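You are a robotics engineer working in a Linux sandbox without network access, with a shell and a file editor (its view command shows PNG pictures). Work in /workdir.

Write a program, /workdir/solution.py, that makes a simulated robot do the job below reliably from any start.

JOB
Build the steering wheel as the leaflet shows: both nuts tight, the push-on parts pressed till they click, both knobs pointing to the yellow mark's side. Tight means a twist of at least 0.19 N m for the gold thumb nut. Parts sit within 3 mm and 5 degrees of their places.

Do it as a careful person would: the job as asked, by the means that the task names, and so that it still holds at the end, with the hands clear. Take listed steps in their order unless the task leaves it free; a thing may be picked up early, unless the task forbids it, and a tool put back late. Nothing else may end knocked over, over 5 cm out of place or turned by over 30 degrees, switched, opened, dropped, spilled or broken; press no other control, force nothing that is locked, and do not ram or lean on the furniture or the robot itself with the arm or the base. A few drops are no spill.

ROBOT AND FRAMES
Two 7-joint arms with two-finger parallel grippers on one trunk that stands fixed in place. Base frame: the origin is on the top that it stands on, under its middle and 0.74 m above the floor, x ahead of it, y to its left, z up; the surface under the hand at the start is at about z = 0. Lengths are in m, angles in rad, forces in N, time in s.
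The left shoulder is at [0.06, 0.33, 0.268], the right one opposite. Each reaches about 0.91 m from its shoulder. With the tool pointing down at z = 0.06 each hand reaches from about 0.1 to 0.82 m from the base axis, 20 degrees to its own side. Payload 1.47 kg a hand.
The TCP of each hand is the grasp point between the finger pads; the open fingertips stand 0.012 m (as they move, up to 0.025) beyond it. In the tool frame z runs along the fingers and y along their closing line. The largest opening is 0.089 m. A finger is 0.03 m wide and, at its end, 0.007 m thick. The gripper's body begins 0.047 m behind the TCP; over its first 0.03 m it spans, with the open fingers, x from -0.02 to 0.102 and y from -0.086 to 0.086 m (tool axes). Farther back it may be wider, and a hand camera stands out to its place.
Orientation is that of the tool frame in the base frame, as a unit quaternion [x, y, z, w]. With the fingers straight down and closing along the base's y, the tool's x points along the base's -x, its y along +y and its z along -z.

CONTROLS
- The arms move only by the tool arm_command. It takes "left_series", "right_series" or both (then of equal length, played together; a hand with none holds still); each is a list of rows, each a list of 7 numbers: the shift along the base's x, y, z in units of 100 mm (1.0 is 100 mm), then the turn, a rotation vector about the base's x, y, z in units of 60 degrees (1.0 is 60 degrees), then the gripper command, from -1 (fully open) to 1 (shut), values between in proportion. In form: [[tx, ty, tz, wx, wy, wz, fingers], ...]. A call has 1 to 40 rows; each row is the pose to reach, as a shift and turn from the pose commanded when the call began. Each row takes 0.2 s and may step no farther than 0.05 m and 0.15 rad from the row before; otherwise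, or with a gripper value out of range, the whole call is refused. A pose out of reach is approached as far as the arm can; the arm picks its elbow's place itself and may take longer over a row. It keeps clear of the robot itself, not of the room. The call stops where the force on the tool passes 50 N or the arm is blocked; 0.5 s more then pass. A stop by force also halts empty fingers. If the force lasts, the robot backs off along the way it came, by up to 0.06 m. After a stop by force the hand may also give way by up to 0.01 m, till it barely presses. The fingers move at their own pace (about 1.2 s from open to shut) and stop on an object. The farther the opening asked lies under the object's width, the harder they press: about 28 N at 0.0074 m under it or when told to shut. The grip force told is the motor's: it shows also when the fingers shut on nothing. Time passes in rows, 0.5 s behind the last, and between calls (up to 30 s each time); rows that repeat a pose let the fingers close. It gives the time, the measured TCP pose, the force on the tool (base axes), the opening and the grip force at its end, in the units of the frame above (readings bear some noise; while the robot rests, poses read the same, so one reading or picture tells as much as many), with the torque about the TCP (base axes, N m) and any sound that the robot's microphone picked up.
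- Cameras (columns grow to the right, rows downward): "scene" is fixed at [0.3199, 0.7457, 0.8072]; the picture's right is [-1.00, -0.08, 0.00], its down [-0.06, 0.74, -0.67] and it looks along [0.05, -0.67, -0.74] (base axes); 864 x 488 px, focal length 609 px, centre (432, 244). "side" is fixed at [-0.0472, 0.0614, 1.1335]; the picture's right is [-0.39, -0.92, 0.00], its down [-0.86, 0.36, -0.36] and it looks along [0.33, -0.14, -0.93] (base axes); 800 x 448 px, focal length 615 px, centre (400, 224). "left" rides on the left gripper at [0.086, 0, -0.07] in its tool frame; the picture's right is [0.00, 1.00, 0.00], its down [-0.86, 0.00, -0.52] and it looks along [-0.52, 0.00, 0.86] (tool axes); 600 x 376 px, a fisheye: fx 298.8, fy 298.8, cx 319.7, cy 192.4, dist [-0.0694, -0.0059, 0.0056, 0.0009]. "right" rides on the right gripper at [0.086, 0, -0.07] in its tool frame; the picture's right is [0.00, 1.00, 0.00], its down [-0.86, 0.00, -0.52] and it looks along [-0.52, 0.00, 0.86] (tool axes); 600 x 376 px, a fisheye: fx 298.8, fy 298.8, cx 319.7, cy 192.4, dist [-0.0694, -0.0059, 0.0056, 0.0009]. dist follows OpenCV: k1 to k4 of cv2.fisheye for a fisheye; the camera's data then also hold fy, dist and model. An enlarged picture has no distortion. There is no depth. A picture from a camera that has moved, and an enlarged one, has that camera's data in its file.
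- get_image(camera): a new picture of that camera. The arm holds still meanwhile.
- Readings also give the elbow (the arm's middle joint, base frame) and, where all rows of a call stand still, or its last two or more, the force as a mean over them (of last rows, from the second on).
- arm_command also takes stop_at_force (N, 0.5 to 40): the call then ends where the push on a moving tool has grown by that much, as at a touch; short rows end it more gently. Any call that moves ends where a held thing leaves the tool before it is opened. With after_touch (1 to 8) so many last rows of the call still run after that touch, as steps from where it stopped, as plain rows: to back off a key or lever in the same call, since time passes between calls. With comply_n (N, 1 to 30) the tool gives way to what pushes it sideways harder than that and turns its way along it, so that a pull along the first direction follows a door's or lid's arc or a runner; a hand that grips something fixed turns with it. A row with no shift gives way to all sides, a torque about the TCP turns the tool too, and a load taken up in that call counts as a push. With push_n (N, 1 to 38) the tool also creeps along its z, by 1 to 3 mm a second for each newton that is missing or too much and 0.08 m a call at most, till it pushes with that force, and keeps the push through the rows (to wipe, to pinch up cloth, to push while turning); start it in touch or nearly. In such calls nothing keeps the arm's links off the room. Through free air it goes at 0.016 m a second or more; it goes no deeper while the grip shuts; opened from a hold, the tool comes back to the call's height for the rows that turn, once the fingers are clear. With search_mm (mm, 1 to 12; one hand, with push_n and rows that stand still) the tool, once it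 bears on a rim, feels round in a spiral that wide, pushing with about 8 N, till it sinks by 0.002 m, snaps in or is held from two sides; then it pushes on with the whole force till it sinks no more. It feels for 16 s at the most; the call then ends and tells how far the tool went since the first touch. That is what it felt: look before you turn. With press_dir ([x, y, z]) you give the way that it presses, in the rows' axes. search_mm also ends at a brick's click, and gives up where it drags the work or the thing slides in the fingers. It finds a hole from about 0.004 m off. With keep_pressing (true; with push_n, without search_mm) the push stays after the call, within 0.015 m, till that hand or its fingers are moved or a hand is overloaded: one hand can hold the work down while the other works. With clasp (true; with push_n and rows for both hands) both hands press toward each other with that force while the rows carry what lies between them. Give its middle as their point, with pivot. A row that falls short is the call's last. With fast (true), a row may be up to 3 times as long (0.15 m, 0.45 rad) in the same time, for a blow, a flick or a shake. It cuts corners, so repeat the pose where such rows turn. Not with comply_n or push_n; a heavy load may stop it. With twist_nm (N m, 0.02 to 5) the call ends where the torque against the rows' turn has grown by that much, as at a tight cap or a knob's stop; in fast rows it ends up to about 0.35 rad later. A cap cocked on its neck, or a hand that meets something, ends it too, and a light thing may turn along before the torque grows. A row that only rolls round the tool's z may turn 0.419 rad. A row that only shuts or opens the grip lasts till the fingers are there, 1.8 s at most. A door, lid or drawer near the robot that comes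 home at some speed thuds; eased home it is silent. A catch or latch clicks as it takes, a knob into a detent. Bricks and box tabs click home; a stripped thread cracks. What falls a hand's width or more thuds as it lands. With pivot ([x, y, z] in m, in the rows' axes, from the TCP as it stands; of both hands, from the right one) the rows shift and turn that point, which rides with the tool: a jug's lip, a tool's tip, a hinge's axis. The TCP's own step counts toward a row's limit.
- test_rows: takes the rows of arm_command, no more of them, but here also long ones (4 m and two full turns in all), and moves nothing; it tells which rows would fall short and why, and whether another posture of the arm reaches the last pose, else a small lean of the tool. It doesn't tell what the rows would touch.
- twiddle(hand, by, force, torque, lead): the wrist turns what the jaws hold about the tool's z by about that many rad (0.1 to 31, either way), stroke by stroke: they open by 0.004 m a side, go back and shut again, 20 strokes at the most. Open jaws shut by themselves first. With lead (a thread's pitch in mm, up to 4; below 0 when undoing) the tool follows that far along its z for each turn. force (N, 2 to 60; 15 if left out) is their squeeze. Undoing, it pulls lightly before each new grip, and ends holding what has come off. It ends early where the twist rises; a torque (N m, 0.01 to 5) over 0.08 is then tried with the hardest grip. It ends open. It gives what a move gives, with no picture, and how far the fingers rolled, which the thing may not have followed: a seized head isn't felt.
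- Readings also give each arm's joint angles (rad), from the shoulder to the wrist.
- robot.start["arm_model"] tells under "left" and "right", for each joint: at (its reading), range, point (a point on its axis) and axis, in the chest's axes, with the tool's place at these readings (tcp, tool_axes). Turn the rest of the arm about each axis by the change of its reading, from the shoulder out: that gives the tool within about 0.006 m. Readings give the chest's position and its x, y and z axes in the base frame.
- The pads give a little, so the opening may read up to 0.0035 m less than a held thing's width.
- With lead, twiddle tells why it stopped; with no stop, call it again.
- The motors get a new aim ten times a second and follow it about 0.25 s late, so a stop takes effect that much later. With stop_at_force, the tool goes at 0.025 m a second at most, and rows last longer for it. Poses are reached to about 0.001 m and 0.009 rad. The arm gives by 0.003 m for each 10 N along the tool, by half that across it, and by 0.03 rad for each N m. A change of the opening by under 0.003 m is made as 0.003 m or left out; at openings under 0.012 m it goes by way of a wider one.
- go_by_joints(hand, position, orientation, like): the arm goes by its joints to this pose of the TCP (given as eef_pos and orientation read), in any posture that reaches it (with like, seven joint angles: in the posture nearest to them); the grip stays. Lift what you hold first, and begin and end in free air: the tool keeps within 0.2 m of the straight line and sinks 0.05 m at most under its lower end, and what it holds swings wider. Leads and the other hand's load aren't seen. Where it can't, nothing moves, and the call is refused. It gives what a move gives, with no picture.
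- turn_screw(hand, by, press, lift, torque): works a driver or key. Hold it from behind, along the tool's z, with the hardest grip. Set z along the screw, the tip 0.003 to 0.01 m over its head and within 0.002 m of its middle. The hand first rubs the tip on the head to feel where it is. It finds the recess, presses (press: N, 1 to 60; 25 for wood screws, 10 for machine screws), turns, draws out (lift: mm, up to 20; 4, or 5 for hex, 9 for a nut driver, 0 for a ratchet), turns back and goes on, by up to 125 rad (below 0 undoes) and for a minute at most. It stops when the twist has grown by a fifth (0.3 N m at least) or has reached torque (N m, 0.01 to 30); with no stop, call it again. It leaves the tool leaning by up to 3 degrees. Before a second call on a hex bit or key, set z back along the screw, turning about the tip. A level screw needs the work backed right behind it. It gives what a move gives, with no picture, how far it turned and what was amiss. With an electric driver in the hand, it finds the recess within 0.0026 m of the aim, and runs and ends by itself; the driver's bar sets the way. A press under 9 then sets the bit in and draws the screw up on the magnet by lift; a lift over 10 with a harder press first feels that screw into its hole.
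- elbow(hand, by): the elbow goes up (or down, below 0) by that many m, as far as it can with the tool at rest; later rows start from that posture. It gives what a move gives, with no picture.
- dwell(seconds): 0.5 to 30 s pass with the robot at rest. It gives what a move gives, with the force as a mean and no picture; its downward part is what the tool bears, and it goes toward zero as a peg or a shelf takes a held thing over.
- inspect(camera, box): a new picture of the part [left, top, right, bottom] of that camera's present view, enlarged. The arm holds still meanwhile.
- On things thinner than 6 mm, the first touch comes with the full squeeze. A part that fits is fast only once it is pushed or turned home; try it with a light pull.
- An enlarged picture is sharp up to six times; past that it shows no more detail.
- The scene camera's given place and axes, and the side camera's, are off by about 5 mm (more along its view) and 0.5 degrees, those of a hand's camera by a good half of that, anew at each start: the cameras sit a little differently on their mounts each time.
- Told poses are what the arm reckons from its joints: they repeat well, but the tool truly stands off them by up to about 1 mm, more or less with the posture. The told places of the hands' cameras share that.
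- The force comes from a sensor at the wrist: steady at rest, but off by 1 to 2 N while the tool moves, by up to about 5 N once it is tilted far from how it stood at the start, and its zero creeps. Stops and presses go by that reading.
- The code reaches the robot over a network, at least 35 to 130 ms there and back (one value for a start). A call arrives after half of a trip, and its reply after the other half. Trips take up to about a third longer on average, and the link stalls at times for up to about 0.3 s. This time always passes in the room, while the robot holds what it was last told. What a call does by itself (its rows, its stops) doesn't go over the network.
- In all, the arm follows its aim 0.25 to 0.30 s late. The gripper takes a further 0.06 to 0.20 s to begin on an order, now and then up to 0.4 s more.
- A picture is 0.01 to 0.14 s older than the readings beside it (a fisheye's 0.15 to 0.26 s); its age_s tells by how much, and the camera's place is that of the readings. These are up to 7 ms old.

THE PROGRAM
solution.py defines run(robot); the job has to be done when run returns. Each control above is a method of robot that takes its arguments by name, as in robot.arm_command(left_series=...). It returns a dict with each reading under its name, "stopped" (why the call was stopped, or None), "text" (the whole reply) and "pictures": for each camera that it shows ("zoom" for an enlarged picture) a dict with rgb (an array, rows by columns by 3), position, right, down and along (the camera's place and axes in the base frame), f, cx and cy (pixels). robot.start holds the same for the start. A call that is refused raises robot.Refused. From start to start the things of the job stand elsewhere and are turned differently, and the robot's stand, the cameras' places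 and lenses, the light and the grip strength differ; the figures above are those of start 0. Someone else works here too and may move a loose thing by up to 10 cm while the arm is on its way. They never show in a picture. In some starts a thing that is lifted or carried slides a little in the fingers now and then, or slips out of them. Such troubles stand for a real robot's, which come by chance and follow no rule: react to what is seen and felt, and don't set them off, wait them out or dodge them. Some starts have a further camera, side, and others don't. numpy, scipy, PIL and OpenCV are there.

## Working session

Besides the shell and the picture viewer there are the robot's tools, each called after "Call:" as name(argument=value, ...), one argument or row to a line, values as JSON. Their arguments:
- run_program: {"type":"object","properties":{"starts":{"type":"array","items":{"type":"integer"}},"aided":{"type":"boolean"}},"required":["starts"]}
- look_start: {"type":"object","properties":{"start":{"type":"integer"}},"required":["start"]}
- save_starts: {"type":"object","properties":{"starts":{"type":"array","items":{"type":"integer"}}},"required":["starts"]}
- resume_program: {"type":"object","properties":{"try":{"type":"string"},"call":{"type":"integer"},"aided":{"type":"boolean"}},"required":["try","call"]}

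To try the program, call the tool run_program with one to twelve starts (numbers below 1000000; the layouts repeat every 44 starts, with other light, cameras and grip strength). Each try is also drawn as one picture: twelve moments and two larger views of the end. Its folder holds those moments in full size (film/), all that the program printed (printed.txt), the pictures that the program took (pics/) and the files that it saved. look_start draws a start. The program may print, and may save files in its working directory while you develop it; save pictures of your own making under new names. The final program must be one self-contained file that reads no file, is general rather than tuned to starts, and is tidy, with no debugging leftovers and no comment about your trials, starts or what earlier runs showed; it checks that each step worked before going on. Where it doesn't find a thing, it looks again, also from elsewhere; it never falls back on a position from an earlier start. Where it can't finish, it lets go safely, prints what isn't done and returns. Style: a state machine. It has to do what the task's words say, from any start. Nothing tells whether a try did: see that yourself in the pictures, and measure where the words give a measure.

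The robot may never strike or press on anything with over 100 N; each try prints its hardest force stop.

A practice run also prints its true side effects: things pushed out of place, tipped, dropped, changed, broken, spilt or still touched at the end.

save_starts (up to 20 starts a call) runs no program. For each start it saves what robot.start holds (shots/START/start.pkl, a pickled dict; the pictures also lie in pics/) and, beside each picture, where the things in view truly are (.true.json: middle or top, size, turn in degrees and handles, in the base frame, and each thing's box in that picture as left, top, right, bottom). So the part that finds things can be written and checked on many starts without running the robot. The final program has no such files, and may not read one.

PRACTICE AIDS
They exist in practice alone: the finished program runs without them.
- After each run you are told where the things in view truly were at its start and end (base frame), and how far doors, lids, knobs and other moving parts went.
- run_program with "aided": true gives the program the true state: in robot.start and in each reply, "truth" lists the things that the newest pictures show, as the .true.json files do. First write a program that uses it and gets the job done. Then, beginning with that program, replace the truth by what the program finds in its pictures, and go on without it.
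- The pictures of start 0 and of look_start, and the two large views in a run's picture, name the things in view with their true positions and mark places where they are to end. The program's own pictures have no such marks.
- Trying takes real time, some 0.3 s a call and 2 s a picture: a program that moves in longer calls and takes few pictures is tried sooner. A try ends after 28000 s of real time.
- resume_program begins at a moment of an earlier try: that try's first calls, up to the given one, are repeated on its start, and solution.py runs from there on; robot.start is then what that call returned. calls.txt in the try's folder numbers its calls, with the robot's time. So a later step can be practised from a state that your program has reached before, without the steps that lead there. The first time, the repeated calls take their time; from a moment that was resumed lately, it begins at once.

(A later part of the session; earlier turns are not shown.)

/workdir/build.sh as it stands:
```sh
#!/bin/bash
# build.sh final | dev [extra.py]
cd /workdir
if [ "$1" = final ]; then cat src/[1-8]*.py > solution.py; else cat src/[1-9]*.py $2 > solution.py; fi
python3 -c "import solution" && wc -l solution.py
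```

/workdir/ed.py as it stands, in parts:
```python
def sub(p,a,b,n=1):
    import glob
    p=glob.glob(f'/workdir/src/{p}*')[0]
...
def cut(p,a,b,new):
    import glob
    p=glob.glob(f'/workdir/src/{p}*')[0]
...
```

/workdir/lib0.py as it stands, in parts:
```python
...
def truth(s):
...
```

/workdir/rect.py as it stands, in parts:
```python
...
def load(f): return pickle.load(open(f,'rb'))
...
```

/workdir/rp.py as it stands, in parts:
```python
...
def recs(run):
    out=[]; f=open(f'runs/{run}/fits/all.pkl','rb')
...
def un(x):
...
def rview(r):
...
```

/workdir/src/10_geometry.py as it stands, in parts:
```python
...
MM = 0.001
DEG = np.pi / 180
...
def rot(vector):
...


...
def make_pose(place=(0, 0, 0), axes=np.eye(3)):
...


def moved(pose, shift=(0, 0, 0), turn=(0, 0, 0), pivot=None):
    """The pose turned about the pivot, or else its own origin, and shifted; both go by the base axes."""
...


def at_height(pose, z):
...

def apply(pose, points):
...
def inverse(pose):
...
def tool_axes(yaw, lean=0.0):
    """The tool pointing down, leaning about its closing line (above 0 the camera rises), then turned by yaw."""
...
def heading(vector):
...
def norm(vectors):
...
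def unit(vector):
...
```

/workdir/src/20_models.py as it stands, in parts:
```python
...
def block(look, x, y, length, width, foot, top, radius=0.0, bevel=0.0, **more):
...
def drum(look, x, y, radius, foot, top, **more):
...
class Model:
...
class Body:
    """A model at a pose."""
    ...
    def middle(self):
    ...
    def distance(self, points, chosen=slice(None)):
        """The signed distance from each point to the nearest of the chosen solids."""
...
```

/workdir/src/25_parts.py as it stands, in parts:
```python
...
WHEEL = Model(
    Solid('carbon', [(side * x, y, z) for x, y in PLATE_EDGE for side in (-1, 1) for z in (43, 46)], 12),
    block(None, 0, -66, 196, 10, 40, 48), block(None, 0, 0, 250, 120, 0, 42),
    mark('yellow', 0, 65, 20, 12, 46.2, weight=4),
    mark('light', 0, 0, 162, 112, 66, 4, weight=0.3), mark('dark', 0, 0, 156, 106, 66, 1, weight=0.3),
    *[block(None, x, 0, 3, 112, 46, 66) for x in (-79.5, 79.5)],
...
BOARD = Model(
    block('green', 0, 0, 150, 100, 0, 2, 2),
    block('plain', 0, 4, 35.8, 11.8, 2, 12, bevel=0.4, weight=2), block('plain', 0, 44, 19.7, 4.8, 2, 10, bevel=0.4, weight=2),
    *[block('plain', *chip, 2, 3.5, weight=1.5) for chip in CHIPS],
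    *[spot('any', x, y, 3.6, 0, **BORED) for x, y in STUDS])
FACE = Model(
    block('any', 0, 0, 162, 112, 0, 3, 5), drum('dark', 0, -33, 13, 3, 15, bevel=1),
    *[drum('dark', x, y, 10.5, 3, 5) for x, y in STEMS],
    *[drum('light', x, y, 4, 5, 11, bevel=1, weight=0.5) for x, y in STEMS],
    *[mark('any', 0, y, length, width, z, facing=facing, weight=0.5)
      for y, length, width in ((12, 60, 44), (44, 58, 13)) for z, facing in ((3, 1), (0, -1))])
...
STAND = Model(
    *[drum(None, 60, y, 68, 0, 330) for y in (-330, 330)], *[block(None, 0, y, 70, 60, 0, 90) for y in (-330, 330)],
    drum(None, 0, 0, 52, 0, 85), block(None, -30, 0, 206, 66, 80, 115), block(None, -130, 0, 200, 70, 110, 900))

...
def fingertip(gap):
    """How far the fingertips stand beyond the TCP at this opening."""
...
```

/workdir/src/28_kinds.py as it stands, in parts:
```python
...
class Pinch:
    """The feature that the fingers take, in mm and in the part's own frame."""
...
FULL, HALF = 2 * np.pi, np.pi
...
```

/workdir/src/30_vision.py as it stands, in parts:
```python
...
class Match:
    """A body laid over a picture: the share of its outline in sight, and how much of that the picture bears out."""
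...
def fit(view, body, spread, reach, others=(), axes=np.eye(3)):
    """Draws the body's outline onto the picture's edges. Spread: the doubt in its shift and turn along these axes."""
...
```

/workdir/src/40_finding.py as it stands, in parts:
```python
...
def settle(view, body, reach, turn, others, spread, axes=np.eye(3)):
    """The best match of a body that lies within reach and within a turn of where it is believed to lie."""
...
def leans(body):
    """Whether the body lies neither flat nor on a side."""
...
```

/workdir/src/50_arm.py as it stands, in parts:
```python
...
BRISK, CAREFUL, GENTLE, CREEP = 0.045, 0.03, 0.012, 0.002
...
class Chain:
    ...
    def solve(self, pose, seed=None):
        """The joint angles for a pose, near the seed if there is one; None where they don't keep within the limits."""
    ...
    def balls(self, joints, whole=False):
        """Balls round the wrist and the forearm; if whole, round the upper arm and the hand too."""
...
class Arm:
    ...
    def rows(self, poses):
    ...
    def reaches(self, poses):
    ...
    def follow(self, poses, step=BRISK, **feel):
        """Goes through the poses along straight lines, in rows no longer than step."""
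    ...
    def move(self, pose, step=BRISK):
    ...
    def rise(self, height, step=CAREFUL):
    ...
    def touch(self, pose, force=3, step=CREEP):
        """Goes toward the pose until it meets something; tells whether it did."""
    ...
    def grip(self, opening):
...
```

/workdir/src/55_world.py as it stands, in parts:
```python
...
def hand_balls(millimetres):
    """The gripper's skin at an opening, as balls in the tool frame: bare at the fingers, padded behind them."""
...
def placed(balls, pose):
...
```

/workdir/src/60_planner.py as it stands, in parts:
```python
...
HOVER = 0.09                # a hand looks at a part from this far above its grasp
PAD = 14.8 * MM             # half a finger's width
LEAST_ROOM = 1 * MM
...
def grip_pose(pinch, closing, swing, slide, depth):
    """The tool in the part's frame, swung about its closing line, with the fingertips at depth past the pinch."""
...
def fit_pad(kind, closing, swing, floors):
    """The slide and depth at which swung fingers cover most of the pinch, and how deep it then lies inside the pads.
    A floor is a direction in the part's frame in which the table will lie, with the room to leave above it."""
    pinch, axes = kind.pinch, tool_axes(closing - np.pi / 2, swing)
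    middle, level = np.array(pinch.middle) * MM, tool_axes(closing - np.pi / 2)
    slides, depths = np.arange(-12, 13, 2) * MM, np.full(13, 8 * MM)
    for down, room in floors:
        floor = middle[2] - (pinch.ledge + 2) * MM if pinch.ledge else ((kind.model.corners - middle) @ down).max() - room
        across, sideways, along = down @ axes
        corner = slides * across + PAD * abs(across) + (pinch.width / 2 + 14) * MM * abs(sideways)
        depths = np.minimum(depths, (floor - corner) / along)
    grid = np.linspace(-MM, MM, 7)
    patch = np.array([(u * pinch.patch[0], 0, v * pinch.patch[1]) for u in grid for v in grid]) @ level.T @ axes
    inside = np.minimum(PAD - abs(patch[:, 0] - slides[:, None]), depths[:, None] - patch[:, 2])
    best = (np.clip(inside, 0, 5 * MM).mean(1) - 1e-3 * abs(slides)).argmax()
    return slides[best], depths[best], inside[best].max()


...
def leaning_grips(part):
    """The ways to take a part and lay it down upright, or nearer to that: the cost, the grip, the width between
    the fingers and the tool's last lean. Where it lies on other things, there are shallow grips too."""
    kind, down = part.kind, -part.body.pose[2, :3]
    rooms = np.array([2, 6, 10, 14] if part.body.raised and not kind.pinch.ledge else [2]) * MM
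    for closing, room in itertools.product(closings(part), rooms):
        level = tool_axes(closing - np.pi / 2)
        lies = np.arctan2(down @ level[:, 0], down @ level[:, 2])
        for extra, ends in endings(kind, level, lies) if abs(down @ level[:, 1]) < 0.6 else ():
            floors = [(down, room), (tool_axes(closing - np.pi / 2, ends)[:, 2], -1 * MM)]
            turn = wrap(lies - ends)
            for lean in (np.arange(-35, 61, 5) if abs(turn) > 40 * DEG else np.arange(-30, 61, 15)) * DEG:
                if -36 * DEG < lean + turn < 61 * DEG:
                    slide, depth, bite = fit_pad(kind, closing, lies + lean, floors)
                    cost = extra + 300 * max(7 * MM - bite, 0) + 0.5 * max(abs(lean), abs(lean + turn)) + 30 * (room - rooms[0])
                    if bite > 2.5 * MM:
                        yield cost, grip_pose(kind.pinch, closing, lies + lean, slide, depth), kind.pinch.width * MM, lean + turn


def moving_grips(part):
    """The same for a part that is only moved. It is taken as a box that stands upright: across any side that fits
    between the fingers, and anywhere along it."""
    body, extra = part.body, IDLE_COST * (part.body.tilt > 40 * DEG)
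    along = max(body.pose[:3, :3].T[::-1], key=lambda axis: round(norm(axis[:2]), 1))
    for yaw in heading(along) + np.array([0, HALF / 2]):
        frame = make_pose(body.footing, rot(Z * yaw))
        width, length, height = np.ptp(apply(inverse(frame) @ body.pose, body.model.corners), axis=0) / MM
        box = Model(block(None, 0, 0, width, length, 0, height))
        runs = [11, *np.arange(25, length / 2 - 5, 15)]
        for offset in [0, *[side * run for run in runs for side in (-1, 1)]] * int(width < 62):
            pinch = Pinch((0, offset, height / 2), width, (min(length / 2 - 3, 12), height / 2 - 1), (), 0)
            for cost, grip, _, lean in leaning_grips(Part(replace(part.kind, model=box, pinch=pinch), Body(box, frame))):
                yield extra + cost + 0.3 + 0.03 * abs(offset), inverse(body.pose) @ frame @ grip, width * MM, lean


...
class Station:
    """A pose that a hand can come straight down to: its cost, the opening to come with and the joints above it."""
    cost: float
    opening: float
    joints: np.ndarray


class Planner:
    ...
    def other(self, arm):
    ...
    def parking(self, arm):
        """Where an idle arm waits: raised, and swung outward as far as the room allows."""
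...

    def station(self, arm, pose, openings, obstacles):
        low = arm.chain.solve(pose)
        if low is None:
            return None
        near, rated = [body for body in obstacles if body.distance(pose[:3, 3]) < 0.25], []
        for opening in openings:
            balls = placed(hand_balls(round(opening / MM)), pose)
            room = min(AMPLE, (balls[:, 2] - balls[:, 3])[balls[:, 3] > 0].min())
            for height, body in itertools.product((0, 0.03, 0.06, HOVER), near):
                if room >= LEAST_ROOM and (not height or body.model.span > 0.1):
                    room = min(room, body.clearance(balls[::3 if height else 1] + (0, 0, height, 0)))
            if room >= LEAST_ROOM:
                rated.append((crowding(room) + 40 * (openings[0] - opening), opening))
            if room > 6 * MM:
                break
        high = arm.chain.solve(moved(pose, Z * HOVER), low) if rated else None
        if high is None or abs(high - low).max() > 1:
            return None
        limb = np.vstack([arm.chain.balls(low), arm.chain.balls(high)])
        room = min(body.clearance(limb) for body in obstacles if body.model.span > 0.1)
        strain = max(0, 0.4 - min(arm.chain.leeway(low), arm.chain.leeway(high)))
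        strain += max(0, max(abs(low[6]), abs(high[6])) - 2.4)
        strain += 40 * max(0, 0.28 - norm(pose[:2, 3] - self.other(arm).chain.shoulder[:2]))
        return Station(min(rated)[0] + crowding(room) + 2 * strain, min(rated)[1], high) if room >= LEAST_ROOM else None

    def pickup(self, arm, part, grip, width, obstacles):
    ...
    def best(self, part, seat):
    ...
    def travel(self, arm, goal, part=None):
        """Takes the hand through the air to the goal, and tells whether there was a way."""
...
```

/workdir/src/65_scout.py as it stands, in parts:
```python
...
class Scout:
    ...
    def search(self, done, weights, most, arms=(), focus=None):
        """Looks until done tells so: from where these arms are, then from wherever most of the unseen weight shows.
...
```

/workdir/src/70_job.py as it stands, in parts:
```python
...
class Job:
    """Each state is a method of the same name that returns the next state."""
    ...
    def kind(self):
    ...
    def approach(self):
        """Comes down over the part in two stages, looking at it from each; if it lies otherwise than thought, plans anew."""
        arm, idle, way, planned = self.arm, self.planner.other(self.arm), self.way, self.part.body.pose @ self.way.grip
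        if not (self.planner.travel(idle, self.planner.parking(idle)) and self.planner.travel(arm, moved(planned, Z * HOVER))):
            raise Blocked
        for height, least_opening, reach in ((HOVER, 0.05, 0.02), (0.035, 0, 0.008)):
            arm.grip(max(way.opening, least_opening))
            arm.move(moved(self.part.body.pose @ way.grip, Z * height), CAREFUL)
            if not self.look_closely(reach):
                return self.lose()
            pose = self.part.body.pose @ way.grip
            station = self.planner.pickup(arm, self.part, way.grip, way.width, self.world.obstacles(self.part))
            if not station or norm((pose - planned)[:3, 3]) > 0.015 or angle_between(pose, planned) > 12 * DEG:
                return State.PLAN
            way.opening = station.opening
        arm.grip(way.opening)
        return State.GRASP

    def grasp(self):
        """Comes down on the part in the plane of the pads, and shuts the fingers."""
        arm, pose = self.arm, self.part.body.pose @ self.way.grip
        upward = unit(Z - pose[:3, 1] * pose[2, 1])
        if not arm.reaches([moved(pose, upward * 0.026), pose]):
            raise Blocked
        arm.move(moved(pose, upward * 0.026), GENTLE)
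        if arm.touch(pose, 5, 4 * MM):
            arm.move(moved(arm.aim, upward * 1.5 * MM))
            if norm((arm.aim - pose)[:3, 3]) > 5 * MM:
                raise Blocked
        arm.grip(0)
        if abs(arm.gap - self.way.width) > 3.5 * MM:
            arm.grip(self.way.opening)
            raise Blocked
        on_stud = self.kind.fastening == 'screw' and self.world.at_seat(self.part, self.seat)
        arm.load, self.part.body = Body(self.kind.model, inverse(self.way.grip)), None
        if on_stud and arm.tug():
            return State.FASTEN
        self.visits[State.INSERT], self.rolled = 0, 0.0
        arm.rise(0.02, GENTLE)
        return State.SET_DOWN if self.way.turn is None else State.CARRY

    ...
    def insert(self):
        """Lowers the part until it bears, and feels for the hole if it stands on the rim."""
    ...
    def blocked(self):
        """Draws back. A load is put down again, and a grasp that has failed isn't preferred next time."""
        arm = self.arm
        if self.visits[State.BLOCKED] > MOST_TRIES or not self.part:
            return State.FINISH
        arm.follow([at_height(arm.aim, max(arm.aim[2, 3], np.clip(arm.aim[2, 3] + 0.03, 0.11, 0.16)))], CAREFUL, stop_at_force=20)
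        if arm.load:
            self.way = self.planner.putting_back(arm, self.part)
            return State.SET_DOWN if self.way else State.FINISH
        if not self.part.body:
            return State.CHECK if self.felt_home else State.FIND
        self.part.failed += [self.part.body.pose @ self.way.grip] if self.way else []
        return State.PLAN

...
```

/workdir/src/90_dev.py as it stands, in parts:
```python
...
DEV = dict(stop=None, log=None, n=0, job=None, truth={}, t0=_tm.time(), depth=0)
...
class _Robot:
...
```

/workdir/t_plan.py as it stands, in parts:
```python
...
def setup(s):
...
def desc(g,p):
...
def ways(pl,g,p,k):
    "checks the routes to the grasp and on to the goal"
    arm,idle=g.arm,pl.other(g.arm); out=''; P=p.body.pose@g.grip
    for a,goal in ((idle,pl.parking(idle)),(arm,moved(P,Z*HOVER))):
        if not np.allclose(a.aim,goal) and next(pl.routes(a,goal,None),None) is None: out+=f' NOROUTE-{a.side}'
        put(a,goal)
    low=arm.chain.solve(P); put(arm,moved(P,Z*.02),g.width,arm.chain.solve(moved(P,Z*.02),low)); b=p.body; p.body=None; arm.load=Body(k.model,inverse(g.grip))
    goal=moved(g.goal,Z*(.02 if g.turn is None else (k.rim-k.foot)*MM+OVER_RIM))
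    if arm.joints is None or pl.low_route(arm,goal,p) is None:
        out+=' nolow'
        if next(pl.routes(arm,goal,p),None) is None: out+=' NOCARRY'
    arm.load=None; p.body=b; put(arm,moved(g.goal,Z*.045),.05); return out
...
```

```bash
cd /workdir && cat x/self.py; cat t_self2.py | head -40; cat > /tmp/a.py <<'E'
import sys; sys.path.insert(0,'/workdir')
from t_plan import *
w,arms,pl=setup(28); a=arms[1]
for p,y,l,ok in (((165.8,-358.4,106.6),-178,-30,0),((166.6,-358.5,120),-178,-30,1),((155,-295,181),-179.6,-30,0),((154.7,-295.4,189.8),-179.6,-30,1),((155.9,-291.5,120),-179.6,-30,0),((155.5,-292,110.6),-179.6,-30,0),((168.6,-287.8,66.5),-179.6,-30,1),((168.7,-287.7,30.5),-179.6,-30,1),((167.9,-287.4,110.4),-179.6,-30,1),((168,-287.4,90),-179.6,-30,1)):
    P=make_pose(np.array(p)*MM,tool_axes(y*DEG,l*DEG)); q=a.chain.solve(P); print(p,ok,q if q is None else np.round(q,3).tolist())
E
python3 /tmp/a.py; ls shots | tr '\n' ' '
```

```text
def run(robot):
    job=Job(_Robot(robot)); DEV['job']=job; pl=job.planner
    seed=int(abs(robot.start['left_eef_pos'][0])*1e4); rng=np.random.default_rng(seed)
    job.world.walls=Body(Model(block(None,3000,0,10,10,0,10)),np.eye(4))
    out=[]; t0=_tm.time()
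    for arm in job.arms:
        arm.grip(0.04)
    for arm in job.arms:
        idle=pl.other(arm); pl.travel(idle,pl.parking(idle)); sg=np.sign(arm.chain.shoulder[1])
        home=make_pose((0.3,0.2*sg,0.33),tool_axes(HALF)); pl.travel(arm,home); n=0
        while n<70 and _tm.time()-t0<(420 if arm is job.arms[0] else 840):
            ob=rng.choice(3); O=np.array([(0,0,0),(0.06,0.33*sg,0),(0.06,-0.33*sg,0)][ob],float)
            a=rng.uniform(-90,90)*DEG if ob<2 else sg*rng.uniform(-10,90)*DEG; d=rot(Z*a)@X
            z=rng.choice([0.03,0.03,0.12]); lean=rng.choice([0,0,-20,-35,30,45,60])*DEG; R=tool_axes(rng.uniform(-HALF,HALF),lean)
            line=[make_pose(O+d*r+Z*z,R) for r in np.arange(0.29,0.045,-0.01)]
            q=arm.chain.solve(line[0])
            if q is None: continue
            if arm.chain.solve(line[8],q) is None: continue
            via=[arm.chain.frames(j)[0] for j in np.linspace(arm.joints,q,12)[1:-1]]
            if max(angle_between(arm.aim,p) for p in via+line[:1])>3: continue
            tx=robot.test_rows(**arm.rows(via+line))['text']; n+=1
            out.append(dict(side=arm.side,ob=ob,line=line,nvia=len(via),q=q,text=tx,idle=idle.joints))
            _pk.dump(out,open('self.pkl','wb'))
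    print(len(out),_tm.time()-t0)
from t_self import *
rows=[]
for d in D:
    if d['ob']!=2 or d['row']<1 or 'meet' not in d['why']: continue
    arm=d['arm']; P=d['line'][d['row']-1]; q=d['q']
    for p in d['line'][:d['row']]:
        q2=arm.chain.solve(p,q); q=q if q2 is None else q2
    w,arms,pl=None,None,None
    other=[x['arm'] for x in D if x['side']!=d['side']][0]
    T,ax,pt=other.chain.frames(d['idle'])
    segs={'col':np.linspace(pt[0]*(1,1,0),pt[0]*(1,1,0)+Z*.15,10),'sh':np.linspace(pt[0]*(1,1,0)+Z*.17,pt[0],8),'up':np.linspace(pt[1],pt[3],12)[1:],'fore':np.linspace(pt[3],pt[4],12)}
    hb=placed(hand_balls(40),P)[::2]; lb=arm.chain.balls(q)
    r={k:(norm(hb[:,None,:3]-s).min()*1e3,(norm(lb[:,None,:3]-s)-lb[:,3:]).min()*1e3) for k,s in segs.items()}
    rows.append((d['why'][19:],r,P))
for why in('the other arm',"the robot's body"):
    L=[r for r in rows if r[0]==why]; print(why,len(L))
    A=np.array([[min(v) for v in r[1].values()] for r in L]); print(np.percentile(A,[0,10,50,90,100],axis=0))
    print(np.sort(A[:,1:].min(1)).round()[::3] if 'other' in why else np.sort(A[:,0]).round())
(165.8, -358.4, 106.6) 0 [-0.108, -0.675, 0.0, 2.979, -0.074, 1.357, -0.11]
(166.6, -358.5, 120) 1 [-0.107, -0.709, 0.0, 2.954, -0.072, 1.416, -0.113]
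(155, -295, 181) 0 [0.162, -0.869, 0.0, 2.848, 0.077, 1.68, 0.141]
(154.7, -295.4, 189.8) 1 [0.159, -0.879, 0.0, 2.827, 0.076, 1.711, 0.142]
(155.9, -291.5, 120) 0 [0.183, -0.756, 0.0, 2.978, 0.088, 1.436, 0.14]
(155.5, -292, 110.6) 0 [0.183, -0.733, 0.0, 2.996, 0.088, 1.395, 0.136]
(168.6, -287.8, 66.5) 1 [0.199, -0.495, 0.0, 3.013, 0.104, 1.14, 0.122]
(168.7, -287.7, 30.5) 1 [0.209, -0.314, 0.0, 3.034, 0.123, 0.939, 0.101]
(167.9, -287.4, 110.4) 1 [0.194, -0.66, 0.0, 2.958, 0.094, 1.359, 0.141]
(168, -287.4, 90) 1 [0.197, -0.592, 0.0, 2.988, 0.098, 1.262, 0.134]
0 1 10 11 12 13 14 15 16 17 18 19 2 20 21 22 23 24 25 26 27 28 29 3 30 31 32 33 4 5 6 7 8 9 
```

View /workdir/runs/030_start28/film/10_489s.png

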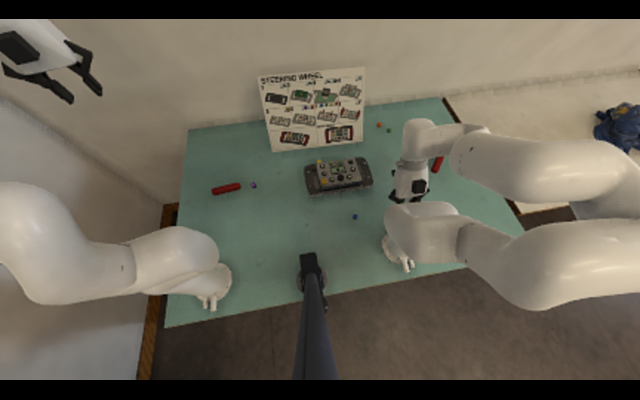

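```bash
cd /workdir && cat t_self.py; ls runs/*/self.pkl; cat > x/probe.py <<'E'
def run(robot):
    job=Job(_Robot(robot)); DEV['job']=job; pl=job.planner
    job.world.walls=Body(Model(block(None,3000,0,10,10,0,10)),np.eye(4))
    out=[]; t0=_tm.time()
    for arm in job.arms: arm.grip(0.036)
    for arm in job.arms[::-1]:
        idle=pl.other(arm); pl.travel(idle,pl.parking(idle)); sg=np.sign(arm.chain.shoulder[1]); O=arm.chain.shoulder*(1,1,0)
        for b in ((0,45,-45,80) if sg<0 else (0,-60)):
            d=rot(Z*b*DEG)@X
            home=make_pose(O+d*0.22+Z*0.15,tool_axes(b*DEG+HALF,-30*DEG)); 
            if not pl.travel(arm,home): continue
            for lean,z in [(-30,z) for z in (0.03,0.05,0.07,0.09,0.12,0.15,0.18,0.22)]+[(-45,0.03),(-45,0.06),(-45,0.12),(-20,0.03),(-20,0.12),(-10,0.03),(-10,0.12)]:
                if b not in (0,) and (lean!=-30 or z not in (0.03,0.07,0.12)): continue
                R=tool_axes(b*DEG+HALF,lean*DEG)
                line=[make_pose(O+d*r+Z*z,R) for r in [0.2,0.17]+list(np.arange(0.15,0.075,-0.002))]
                tx=robot.test_rows(**arm.rows(line))['text']
                out.append(dict(side=arm.side,b=b,lean=lean,z=z,line=line,text=tx,gap=arm.gap))
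                _pk.dump(out,open('probe.pkl','wb'))
    print(len(out),_tm.time()-t0)
E
./build.sh dev x/probe.py
```

```text
from t_plan import *
import re
D=[]
for s in(0,9,10):
    w,arms,pl=setup(s)
    for d in load(f'runs/024_start{s}/self.pkl'):
        arm=arms[d['side']=='right']; d['arm']=arm
        m=re.search(r'fall short: rows? (\d+)',d['text']); d['row']=int(m.group(1))-1-d['nvia'] if m else 25
        m=re.search(r'\(row \d+: ([^;]*)',d['text']); d['why']=m.group(1) if m else 'ok'; D.append(d)
if __name__=='__main__':
    print(collections.Counter((d['ob'],re.sub(r'\d','',d['why'])[:50],d['row']<1) for d in D))
    print(D[3]['text'][:600])
    names=['flange']*2+['col']*2+['plug']*2+['shoulder']*2+['post','boom','mast']
    for ob in range(3):
        print('OB',ob)
        for d in D:
            if d['ob']!=ob or d['row']<1 or 'meet' not in d['why']: continue
            arm=d['arm']; P=d['line'][d['row']-1]; q=d['q']
            for p in d['line'][:d['row']]:
                q2=arm.chain.solve(p,q); q=q if q2 is None else q2
            hb=placed(hand_balls(40),P); hb[:,3]=0; lb=arm.chain.balls(q); st=w.stand
            def cl(b):
                ds=np.array([(st.distance(b[:,:3],[i])-b[:,3]) for i in range(11)]); i,j=np.unravel_index(ds.argmin(),ds.shape); return ds.min()*1e3,names[i],j
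            h=cl(hb); l=cl(lb)
            d['h'],d['l'],d['ok']=h,l,q2 is not None; d['hp']=hand_balls(40)[h[2],:3]*1e3
        L=[d for d in D if d['ob']==ob and 'h' in d]
        for d in sorted(L,key=lambda d:-min(d['h'][0],d['l'][0]))[::max(len(L)//22,1)]:
            P=d['line'][d['row']-1]; print(d['side'][0],np.round(P[:3,3]*1e3),np.round(np.array(tool_angles(P))/DEG),'hand %.0f %s'%d['h'][:2],np.round(d['hp']),'limb %.0f %s %d'%d['l'],d['ok'],d['why'][19:])
runs/024_start0/self.pkl
runs/024_start10/self.pkl
runs/024_start9/self.pkl
2164 solution.py
```

Call:
run_program(
  starts=[28],
  aided=true,
)

```text
start 28: the program ran to its end; ended at 30 s after 54 calls; force stops 0; side effects: none; picture: runs/031_start28/film.png
truly, at the start (base frame, m): green circuit board middle [0.095, 0.156, 0.006], turned -3.0 degrees; aluminium face plate middle [0.401, -0.462, 0.008], turned 180.0 degrees; dash display middle [0.174, 0.031, 0.01], turned -95.0 degrees; shift light bar middle [0.315, 0.286, 0.006], turned 125.0 degrees; gold thumb nut middle [0.15, -0.358, 0.008], turned 99.0 degrees; gold thumb nut middle [0.367, 0.039, 0.008], turned 83.0 degrees; orange knob middle [0.649, -0.439, 0.009], turned -84.0 degrees; purple knob middle [0.416, 0.178, 0.009], turned 70.0 degrees; red button cap middle [0.227, -0.444, 0.007], turned 37.0 degrees; yellow button cap middle [0.484, -0.112, 0.007], turned -163.0 degrees; green button cap middle [0.608, -0.476, 0.007], turned -146.0 degrees; blue button cap middle [0.202, -0.202, 0.007], turned 106.0 degrees; red hand grip middle [0.42, 0.29, 0.01], turned -174.0 degrees; red hand grip middle [0.384, -0.625, 0.01], turned -131.0 degrees; carbon wheel plate middle [0.381, -0.17, 0.044], turned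 -90.0 degrees; leaflet middle [0.669, -0.126, 0.133], turned -92.0 degrees
truly, at the end (base frame, m): green circuit board middle [0.095, 0.156, 0.006], turned -3.0 degrees; aluminium face plate middle [0.401, -0.462, 0.008], turned 180.0 degrees; dash display middle [0.174, 0.031, 0.01], turned -95.0 degrees; shift light bar middle [0.315, 0.286, 0.006], turned 125.0 degrees; gold thumb nut middle [0.15, -0.358, 0.008], turned 99.0 degrees; gold thumb nut middle [0.367, 0.039, 0.008], turned 83.0 degrees; orange knob middle [0.649, -0.439, 0.009], turned -84.0 degrees; purple knob middle [0.416, 0.178, 0.009], turned 70.0 degrees; red button cap middle [0.227, -0.444, 0.007], turned 37.0 degrees; yellow button cap middle [0.484, -0.112, 0.007], turned -163.0 degrees; green button cap middle [0.608, -0.476, 0.007], turned -146.0 degrees; blue button cap middle [0.202, -0.202, 0.007], turned 106.0 degrees; red hand grip middle [0.42, 0.29, 0.01], turned -174.0 degrees; red hand grip middle [0.384, -0.625, 0.01], turned -131.0 degrees; carbon wheel plate middle [0.381, -0.17, 0.044], turned -90.0 degrees
42 91.85070991516113
```

```bash
cd /workdir && cat > t_probe.py <<'E'
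from t_plan import *
import re
w,arms,pl=setup(28)
D=load('runs/031_start28/probe.pkl'); print(D[0]['text'][:500])
for d in D:
    arm=arms[d['side']=='right']; m=re.search(r'fall short: rows? (\d+)',d['text']); row=int(m.group(1))-1 if m else len(d['line'])
    m=re.search(r'\(row \d+: ([^;]*)',d['text']); why=m.group(1) if m else 'ok'
    P=d['line'][max(row-1,0)]; O=arm.chain.shoulder
    hb=placed(hand_balls(36),P); r=norm((hb[:,:3]-O)[:,:2]); j=r.argmin()
    q=arm.chain.solve(P); lb=arm.chain.balls(q) if q is not None else None
    print(d['side'][0],d['b'],d['lean'],d['z'],'TCP r %.0f'%(norm((P[:3,3]-O)[:2])*1e3),'nearest r %.0f z %.0f'%(r[j]*1e3,hb[j,2]*1e3),np.round(hand_balls(36)[j,:3]*1e3), 'q4 %.2f'%q[3] if q is not None else None, 'limb %.0f'%((norm((lb[:,:3]-O)[:,:2])-lb[:,3]).min()*1e3) if q is not None else '',why[:40])
E
python3 t_probe.py
```

```text
right hand would fall short: row 31, 32, 33, 34, 35, 36, 37, 38, 39, 40 (row 31: the arm would meet the robot's body; short by 0.004 m and 0.0 rad; no clear posture reaches the last pose from here)
r 0 -30 0.03 TCP r 96 nearest r 74 z 17 [-15. -18.  24.] q4 3.09 limb -41 the arm would meet the robot's body
r 0 -30 0.05 TCP r 106 nearest r 83 z 37 [-15. -18.  24.] q4 3.05 limb -48 the arm would meet the robot's body
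r 0 -30 0.07 TCP r 106 nearest r 83 z 57 [-15. -18.  24.] q4 3.03 limb -51 the arm would meet the robot's body
r 0 -30 0.09 TCP r 106 nearest r 83 z 77 [-15. -18.  24.] q4 3.01 limb -43 the arm would meet the robot's body
r 0 -30 0.12 TCP r 94 nearest r 72 z 107 [-15. -18.  24.] q4 2.99 limb -37 the arm would meet the robot's body
r 0 -30 0.15 TCP r 94 nearest r 72 z 137 [-15. -18.  24.] q4 2.93 limb -48 the arm would meet the robot's body
r 0 -30 0.18 TCP r 94 nearest r 72 z 167 [-15. -18.  24.] q4 2.86 limb -54 the arm would meet the robot's body
r 0 -30 0.22 TCP r 90 nearest r 68 z 207 [-15. -18.  24.] q4 2.76 limb -43 the arm would meet the robot's body
r 0 -45 0.03 TCP r 98 nearest r 73 z 24 [-15. -18.  24.] q4 2.87 limb 66 the arm would meet the robot's body
r 0 -45 0.06 TCP r 108 nearest r 83 z 54 [-15. -18.  24.] q4 2.84 limb 33 the arm would meet the robot's body
r 0 -45 0.12 TCP r 98 nearest r 73 z 114 [-15. -18.  24.] q4 2.83 limb -50 the arm would meet the robot's body
r 0 -20 0.03 TCP r 96 nearest r 67 z 123 [-59.   0. -78.] None  the arm would meet the robot's body
r 0 -20 0.12 TCP r 92 nearest r 63 z 213 [-59.   0. -78.] q4 3.10 limb -51 the arm would meet the robot's body
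r 0 -10 0.03 TCP r 132 nearest r 87 z 117 [-59.   0. -78.] None  the arm would meet the robot's body
r 0 -10 0.12 TCP r 106 nearest r 61 z 207 [-59.   0. -78.] None  the arm would meet the robot's body
r 45 -30 0.03 TCP r 92 nearest r 70 z 17 [-15. -18.  24.] q4 3.10 limb -47 the arm would meet the robot's body
r 45 -30 0.07 TCP r 102 nearest r 79 z 57 [-15. -18.  24.] q4 3.04 limb -45 the arm would meet the robot's body
r 45 -30 0.12 TCP r 90 nearest r 68 z 107 [-15. -18.  24.] q4 3.00 limb -42 the arm would meet the robot's body
r -45 -30 0.03 TCP r 92 nearest r 70 z 17 [-15. -18.  24.] q4 3.10 limb -47 the arm would meet the robot's body
r -45 -30 0.07 TCP r 102 nearest r 79 z 57 [-15. -18.  24.] q4 3.04 limb -45 the arm would meet the robot's body
r -45 -30 0.12 TCP r 94 nearest r 72 z 107 [-15. -18.  24.] q4 2.99 limb -37 the arm would meet the robot's body
r 80 -30 0.03 TCP r 84 nearest r 62 z 17 [-15. -18.  24.] q4 3.13 limb -51 the arm would meet the robot's body
r 80 -30 0.07 TCP r 94 nearest r 72 z 57 [-15. -18.  24.] q4 3.07 limb -43 the arm would meet the robot's body
r 80 -30 0.12 TCP r 88 nearest r 66 z 107 [-15. -18.  24.] q4 3.01 limb -44 the arm would meet the robot's body
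l 0 -30 0.03 TCP r 96 nearest r 74 z 17 [-15. -18.  24.] q4 3.09 limb -41 the arm would meet the robot's body
l 0 -30 0.05 TCP r 106 nearest r 83 z 37 [-15. -18.  24.] q4 3.05 limb -48 the arm would meet the robot's body
l 0 -30 0.07 TCP r 106 nearest r 83 z 57 [-15. -18.  24.] q4 3.03 limb -51 the arm would meet the robot's body
l 0 -30 0.09 TCP r 106 nearest r 83 z 77 [-15. -18.  24.] q4 3.01 limb -43 the arm would meet the robot's body
l 0 -30 0.12 TCP r 94 nearest r 72 z 107 [-15. -18.  24.] q4 2.99 limb -36 the arm would meet the robot's body
l 0 -30 0.15 TCP r 94 nearest r 72 z 137 [-15. -18.  24.] q4 2.93 limb -47 the arm would meet the robot's body
l 0 -30 0.18 TCP r 94 nearest r 72 z 167 [-15. -18.  24.] q4 2.86 limb -55 the arm would meet the robot's body
l 0 -30 0.22 TCP r 86 nearest r 64 z 207 [-15. -18.  24.] q4 2.77 limb -39 the arm would meet the robot's body
l 0 -45 0.03 TCP r 98 nearest r 73 z 24 [-15. -18.  24.] q4 2.87 limb 66 the arm would meet the robot's body
l 0 -45 0.06 TCP r 108 nearest r 83 z 54 [-15. -18.  24.] q4 2.84 limb 33 the arm would meet the robot's body
l 0 -45 0.12 TCP r 98 nearest r 73 z 114 [-15. -18.  24.] q4 2.82 limb -50 the arm would meet the robot's body
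l 0 -20 0.03 TCP r 96 nearest r 67 z 123 [-59.   0. -78.] None  the arm would meet the robot's body
l 0 -20 0.12 TCP r 92 nearest r 63 z 213 [-59.   0. -78.] q4 3.10 limb -51 the arm would meet the robot's body
l 0 -10 0.03 TCP r 130 nearest r 85 z 117 [-59.   0. -78.] None  the arm would meet the robot's body
l 0 -10 0.12 TCP r 104 nearest r 59 z 207 [-59.   0. -78.] None  the arm would meet the robot's body
l -60 -30 0.03 TCP r 88 nearest r 66 z 17 [-15. -18.  24.] q4 3.12 limb -53 the arm would meet the robot's body
l -60 -30 0.07 TCP r 100 nearest r 77 z 57 [-15. -18.  24.] q4 3.05 limb -42 the arm would meet the robot's body
l -60 -30 0.12 TCP r 88 nearest r 66 z 107 [-15. -18.  24.] q4 3.01 limb -44 the arm would meet the robot's body
```

```bash
cd /workdir && cat > /tmp/a.py <<'E'
import sys; sys.path.insert(0,'/workdir')
from t_plan import *
L=[];M=[]
for s in range(34):
    for t in truth(s):
        if 'wheel' in t['name'] or 'leaflet' in t['name']: continue
        c=np.array(t['centre'])
        for y in (-.33,.33): L.append((round(norm(c[:2]-(0.06,y))*1e3),s,t['name'],round(heading(c[:2]-(0.06,y))/DEG)))
        M.append((round(norm(c[:2])*1e3),s,t['name']))
print(sorted(L)[:25]); print(sorted(M)[:12])
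E
python3 /tmp/a.py
```

```text
[(94, 3, 'green button cap', -81), (94, 28, 'gold thumb nut', -17), (100, 29, 'red button cap', 26), (103, 23, 'red button cap', 51), (110, 4, 'gold thumb nut', 44), (113, 9, 'dash display', -15), (114, 0, 'red button cap', -24), (114, 19, 'shift light bar', -25), (115, 25, 'dash display', -18), (116, 32, 'red button cap', 37), (117, 27, 'green button cap', 15), (120, 18, 'yellow button cap', 17), (124, 21, 'red hand grip', -10), (127, 14, 'green button cap', 85), (128, 10, 'dash display', -58), (128, 31, 'shift light bar', -31), (131, 1, 'orange knob', 31), (139, 17, 'gold thumb nut', 1), (147, 2, 'red button cap', 59), (147, 7, 'red hand grip', -85), (151, 23, 'blue button cap', 24), (152, 3, 'gold thumb nut', 30), (156, 12, 'purple knob', -3), (158, 32, 'gold thumb nut', 52), (159, 0, 'dash display', -38)]
[(122, 27, 'dash display'), (126, 17, 'yellow button cap'), (132, 7, 'purple knob'), (136, 33, 'shift light bar'), (150, 11, 'yellow button cap'), (158, 22, 'dash display'), (159, 13, 'dash display'), (159, 26, 'dash display'), (160, 17, 'red button cap'), (163, 21, 'dash display'), (165, 31, 'gold thumb nut'), (167, 27, 'shift light bar')]
```

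```bash
cd /workdir && cat ed.py && python3 - <<'E'
from ed import *
sub('25',"""    *[drum(None, 60, y, 68, 0, 330) for y in (-330, 330)], *[block(None, 0, y, 70, 60, 0, 90) for y in (-330, 330)],
""","""    *[drum(None, 68, y, 66, 0, 330) for y in (-330, 330)], *[drum(None, 72, y, 72, 28, 105) for y in (-330, 330)],
    *[block(None, 0, y, 70, 60, 0, 90) for y in (-330, 330)],
""")
sub('60','''    """The slide and depth at which swung fingers cover most of the pinch, and how deep it then lies inside the pads.
    A floor is''','''    """Slides and depths for swung fingers, and how deep the pinch then lies inside the pads; the best cover first.
    A floor is''')
sub('60',"""    slides, depths = np.arange(-12, 13, 2) * MM, np.full(13, 8 * MM)
""","""    slides, depths = np.arange(-12, 13, 3) * MM, np.full(9, 8 * MM)
""")
sub('60',"""    best = (np.clip(inside, 0, 5 * MM).mean(1) - 1e-3 * abs(slides)).argmax()
    return slides[best], depths[best], inside[best].max()
""","""    order = (1e-3 * abs(slides) - np.clip(inside, 0, 5 * MM).mean(1)).argsort()
    return np.c_[slides, depths, inside.max(1)][order]
""")
cut('60',"            for lean in (np.arange(-35, 61, 5)","def moving_grips",'''            leans, choices = (np.arange(-35, 61, 5), 1) if abs(turn) > 40 * DEG else (np.arange(-30, 61, 15), None)
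            for lean in leans[(leans + turn / DEG > -36) & (leans + turn / DEG < 61)] * DEG:
                for rank, (slide, depth, bite) in enumerate(fit_pad(kind, closing, lies + lean, floors)[:choices]):
                    cost = extra + 1.2 * (rank > 0) + 300 * max(7 * MM - bite, 0) + 30 * (room - rooms[0])
                    if bite > 2.5 * MM:
                        grip = grip_pose(kind.pinch, closing, lies + lean, slide, depth)
                        yield cost + 0.5 * max(abs(lean), abs(lean + turn)), grip, kind.pinch.width * MM, lean + turn


''')
sub('60',"""        runs = [11, *np.arange(25, length / 2 - 5, 15)]
        for offset in [0, *[side * run for run in runs for side in (-1, 1)]] * int(width < 62):
            pinch = Pinch((0, offset, height / 2), width, (min(length / 2 - 3, 12), height / 2 - 1), (), 0)
""","""        patch = (0, 0) if part.kind.pinch.closing is None else (min(length / 2 - 3, 12), height / 2 - 1)
        for offset in [0, *[side * run for run in np.arange(25, length / 2 - 5, 15) for side in (-1, 1)]] * int(width < 62):
            pinch = Pinch((0, offset, height / 2), width, patch, (), 0)
""")
sub('60',"""    def station(self, arm, pose, openings, obstacles):
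""",'''    def way_up(self, pose, height):
        """A pose on the way up from this one. That begins in the plane of the pads; beside the stand, along the fingers."""
        back = -pose[:3, 2] if self.world.stand.distance(pose[:3, 3]) < 0.04 else unit(Z - pose[:3, 1] * pose[2, 1])
        return moved(pose, back * min(height, LEAD_IN) + Z * max(height - LEAD_IN, 0))

    def station(self, arm, pose, openings, obstacles):
''')
sub('60',"""        for opening in openings:
            balls = placed(hand_balls(round(opening / MM)), pose)
""","""        shifts = {height: (self.way_up(pose, height) - pose)[:, 3] for height in (0, LEAD_IN, 0.06, HOVER)}
        for opening in openings:
            balls = placed(hand_balls(round(opening / MM)), pose)
""")
sub('60',"""itertools.product((0, 0.03, 0.06, HOVER), near):""","""itertools.product(shifts, near):""")
sub('60',"""balls[::3 if height else 1] + (0, 0, height, 0)))""","""balls[::3 if height else 1] + shifts[height]))""")
sub('60',"""arm.chain.solve(moved(pose, Z * HOVER), low) if rated""","""arm.chain.solve(self.way_up(pose, HOVER), low) if rated""")
sub('60',"""PAD = 14.8""","""LEAD_IN = 0.026             # the last stretch of its way down
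PAD = 14.8""")
sub('60','''"""A pose that a hand can come straight down to:''','''"""A pose that a hand can come down to:''')
sub('70',"""        arm, idle, way, planned = self.arm, self.planner.other(self.arm), self.way, self.part.body.pose @ self.way.grip
        if not (self.planner.travel(idle, self.planner.parking(idle)) and self.planner.travel(arm, moved(planned, Z * HOVER))):
""","""        arm, way, planner = self.arm, self.way, self.planner
        idle, planned = planner.other(arm), self.part.body.pose @ way.grip
        if not (planner.travel(idle, planner.parking(idle)) and planner.travel(arm, planner.way_up(planned, HOVER))):
""")
sub('70',"""arm.move(moved(self.part.body.pose @ way.grip, Z * height), CAREFUL)""","""arm.move(planner.way_up(self.part.body.pose @ way.grip, height), CAREFUL)""")
sub('70',"""station = self.planner.pickup(""","""station = planner.pickup(""")
sub('70',"""        upward = unit(Z - pose[:3, 1] * pose[2, 1])
        if not arm.reaches([moved(pose, upward * 0.026), pose]):
            raise Blocked
        arm.move(moved(pose, upward * 0.026), GENTLE)
        if arm.touch(pose, 5, 4 * MM):
            arm.move(moved(arm.aim, upward * 1.5 * MM))
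""","""        if not arm.reaches([way_up(pose, LEAD_IN), pose]):
            raise Blocked
        arm.move(way_up(pose, LEAD_IN), GENTLE)
        if arm.touch(pose, 5, 4 * MM):
            arm.move(way_up(arm.aim, 1.5 * MM))
""")
sub('70','''        """Comes down on the part in the plane of the pads, and shuts the fingers."""
        arm, pose = self.arm, self.part.body.pose @ self.way.grip
''','''        """Comes down on the part and shuts the fingers. A nut that has caught on its stud already isn't lifted."""
        arm, way_up, pose = self.arm, self.planner.way_up, self.part.body.pose @ self.way.grip
''')
sub('70',"""        arm.rise(0.02, GENTLE)
""","""        arm.move(way_up(arm.aim, LEAD_IN), GENTLE)
""")
sub('70',"""        arm.follow([at_height(arm.aim, max(arm.aim[2, 3], np.clip(arm.aim[2, 3] + 0.03, 0.11, 0.16)))], CAREFUL, stop_at_force=20)
""","""        rise = max(np.clip(arm.aim[2, 3] + 0.03, 0.11, 0.16) - arm.aim[2, 3], 0)
        arm.follow([self.planner.way_up(arm.aim, height) for height in (min(rise, LEAD_IN), rise)], CAREFUL, stop_at_force=20)
""")
E
sed -i 's/(arm,moved(P,Z\*HOVER))/(arm,pl.way_up(P,HOVER))/; s/put(arm,moved(P,Z\*.02),g.width,arm.chain.solve(moved(P,Z\*.02),low))/put(arm,pl.way_up(P,LEAD_IN),g.width,arm.chain.solve(pl.way_up(P,LEAD_IN),low))/' t_plan.py
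cat > t_col.py <<'E'
from t_plan import *
w,arms,pl=setup(28)
for p in w.parts[:4]: p.seat=p.kind.seats[0]; p.body=None
keep=[p for p in w.parts if p.body]
for p in keep: p.body=None
for name in ('thumb nut','red cap','orange knob'):
  p=[p for p in keep if p.kind.name==name][0]
  for r,b in ((90,0),(92,-17),(94,0),(94,40),(100,26),(105,0),(94,-81),(90,90)):
    p.body=Body(p.kind.model,make_pose(arms[1].chain.shoulder*(1,1,0)+rot(Z*b*DEG)@X*r*MM,rot(Z*0.7)))
    t=time.time(); g=pl.best(p,p.kind.seats[0]); t=time.time()-t
    if g:
        gl=apply(inverse(g.grip),np.array([(0,0,p.kind.pinch.middle[2]+s*p.kind.pinch.patch[1]) for s in(-1,1)])*MM); bite=np.minimum(PAD-abs(gl[:,0]),fingertip(g.width)-gl[:,2]).max()
    print(name,r,b,g and desc(g,p)+' bite %.1f'%(bite*1e3)+ways(pl,g,p,p.kind),'%.1fs'%t,flush=True)
  p.body=None
E
python3 t_col.py
```

```text
def sub(p,a,b,n=1):
    import glob
    p=glob.glob(f'/workdir/src/{p}*')[0]
    s=open(p).read(); assert a in s,(p,a); assert n!=1 or s.count(a)==1,(p,a,s.count(a)); open(p,'w').write(s.replace(a,b))
def cut(p,a,b,new):
    import glob
    p=glob.glob(f'/workdir/src/{p}*')[0]
    s=open(p).read(); i=s.index(a); j=s.index(b,i) if b else len(s); open(p,'w').write(s[:i]+new+s[j:])
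thumb nut 90 0 None 15.3s
thumb nut 92 -17 r c3.6 w23 op8 d0.10 lean -30>-30 bite 4.0 9.0s
thumb nut 94 0 r c3.6 w23 op8 d0.11 lean -30>-30 bite 4.0 10.0s
thumb nut 94 40 r c3.2 w23 op8 d0.10 lean -30>-30 bite 5.7 10.4s
thumb nut 100 26 r c2.5 w23 op8 d0.10 lean -30>-30 bite 8.0 10.1s
thumb nut 105 0 r c1.4 w23 op8 d0.11 lean -30>-30 bite 8.1 6.7s
thumb nut 94 -81 r c1.9 w23 op8 d0.10 lean -30>-30 bite 8.1 5.4s
thumb nut 90 90 r c2.7 w23 op8 d0.10 lean -30>-30 bite 5.7 9.3s
red cap 90 0 None 19.3s
red cap 92 -17 r c4.5 w19 op8 d0.10 lean -30>-30 bite 2.6 10.3s
red cap 94 0 r c4.5 w19 op8 d0.10 lean -30>-30 bite 2.6 10.4s
red cap 94 40 r c3.9 w19 op8 d0.10 lean -30>-30 bite 2.6 11.7s
red cap 100 26 r c3.2 w19 op8 d0.11 lean -30>-30 bite 4.3 11.9s
red cap 105 0 r c2.3 w19 op8 d0.11 lean -30>-30 bite 5.6 8.3s
red cap 94 -81 r c2.9 w19 op8 d0.10 lean -30>-30 bite 6.0 7.8s
red cap 90 90 r c3.2 w19 op8 d0.10 lean -30>-30 bite 4.3 9.1s
orange knob 90 0 r c3.8 w20 op8 d0.11 lean -30>-30 bite 3.1 11.1s
orange knob 92 -17 r c3.2 w20 op8 d0.10 lean -30>-30 bite 4.9 10.7s
orange knob 94 0 r c3.2 w20 op8 d0.11 lean -30>-30 bite 4.9 11.0s
orange knob 94 40 r c2.8 w20 op8 d0.10 lean -30>-30 bite 6.6 8.9s
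orange knob 100 26 r c2.2 w20 op8 d0.10 lean -30>-30 bite 9.5 8.2s
orange knob 105 0 r c1.3 w20 op8 d0.11 lean -30>-30 bite 9.6 5.5s
orange knob 94 -81 r c1.7 w20 op8 d0.10 lean -30>-30 bite 9.5 5.9s
orange knob 90 90 r c2.4 w20 op8 d0.10 lean -30>-30 bite 6.6 9.2s
```

```bash
cd /workdir && cat > t_seat.py <<'E'
from rp import *
import multiprocessing as mp
def terr(r,m):
    name={id(WHEEL):'wheel',id(BOARD):'board',id(FACE):'face'}[id(m.body.model)]
    T=[t for t in r['truth'] if name in t['name']]
    if not T: return None
    c=m.body.middle if name!='wheel' else apply(m.body.pose,(0,.002,.044))
    return (c-T[0]['centre'])*1e3
def one(run):
    out=[]
    try: R=recs(run)
    except Exception: return out
    n=0
    for r in R:
        if r['fn']=='settle' and r['state'] in('ALIGN','CHECK') and abs(r['args'][1]-0.006)<1e-6 and r['truth']:
            n+=1
            if '030_start25' in run and n>40: break
            v=rview(r); body,reach,turn,oth,spread=un(r['args'])
            a=settle(v,body,reach,turn,oth,spread); b=fit(v,body,spread,2.5*MM,oth)
            out.append(dict(run=run,call=r['call'],state=r['state'],name=r['args'][0][0],prior=terr(r,Match(body)),**{k:(m.share,m.support,m.evidence,terr(r,m),(m.body.middle-body.middle)*1e3) for k,m in(('a',a),('b',b))}))
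    return out
if __name__=='__main__':
    runs=[p.split('/')[-1] for g in('028','029','030') for p in sorted(glob.glob(f'runs/{g}_*'))]
    with mp.Pool(2) as P: D=sum(P.map(one,runs,1),[])
    pickle.dump(D,open('/tmp/seat.pkl','wb')); print(len(D))
E
time python3 t_seat.py
```

```text
772
real	1m5.690s
user	2m6.649s
sys	0m1.359s
```

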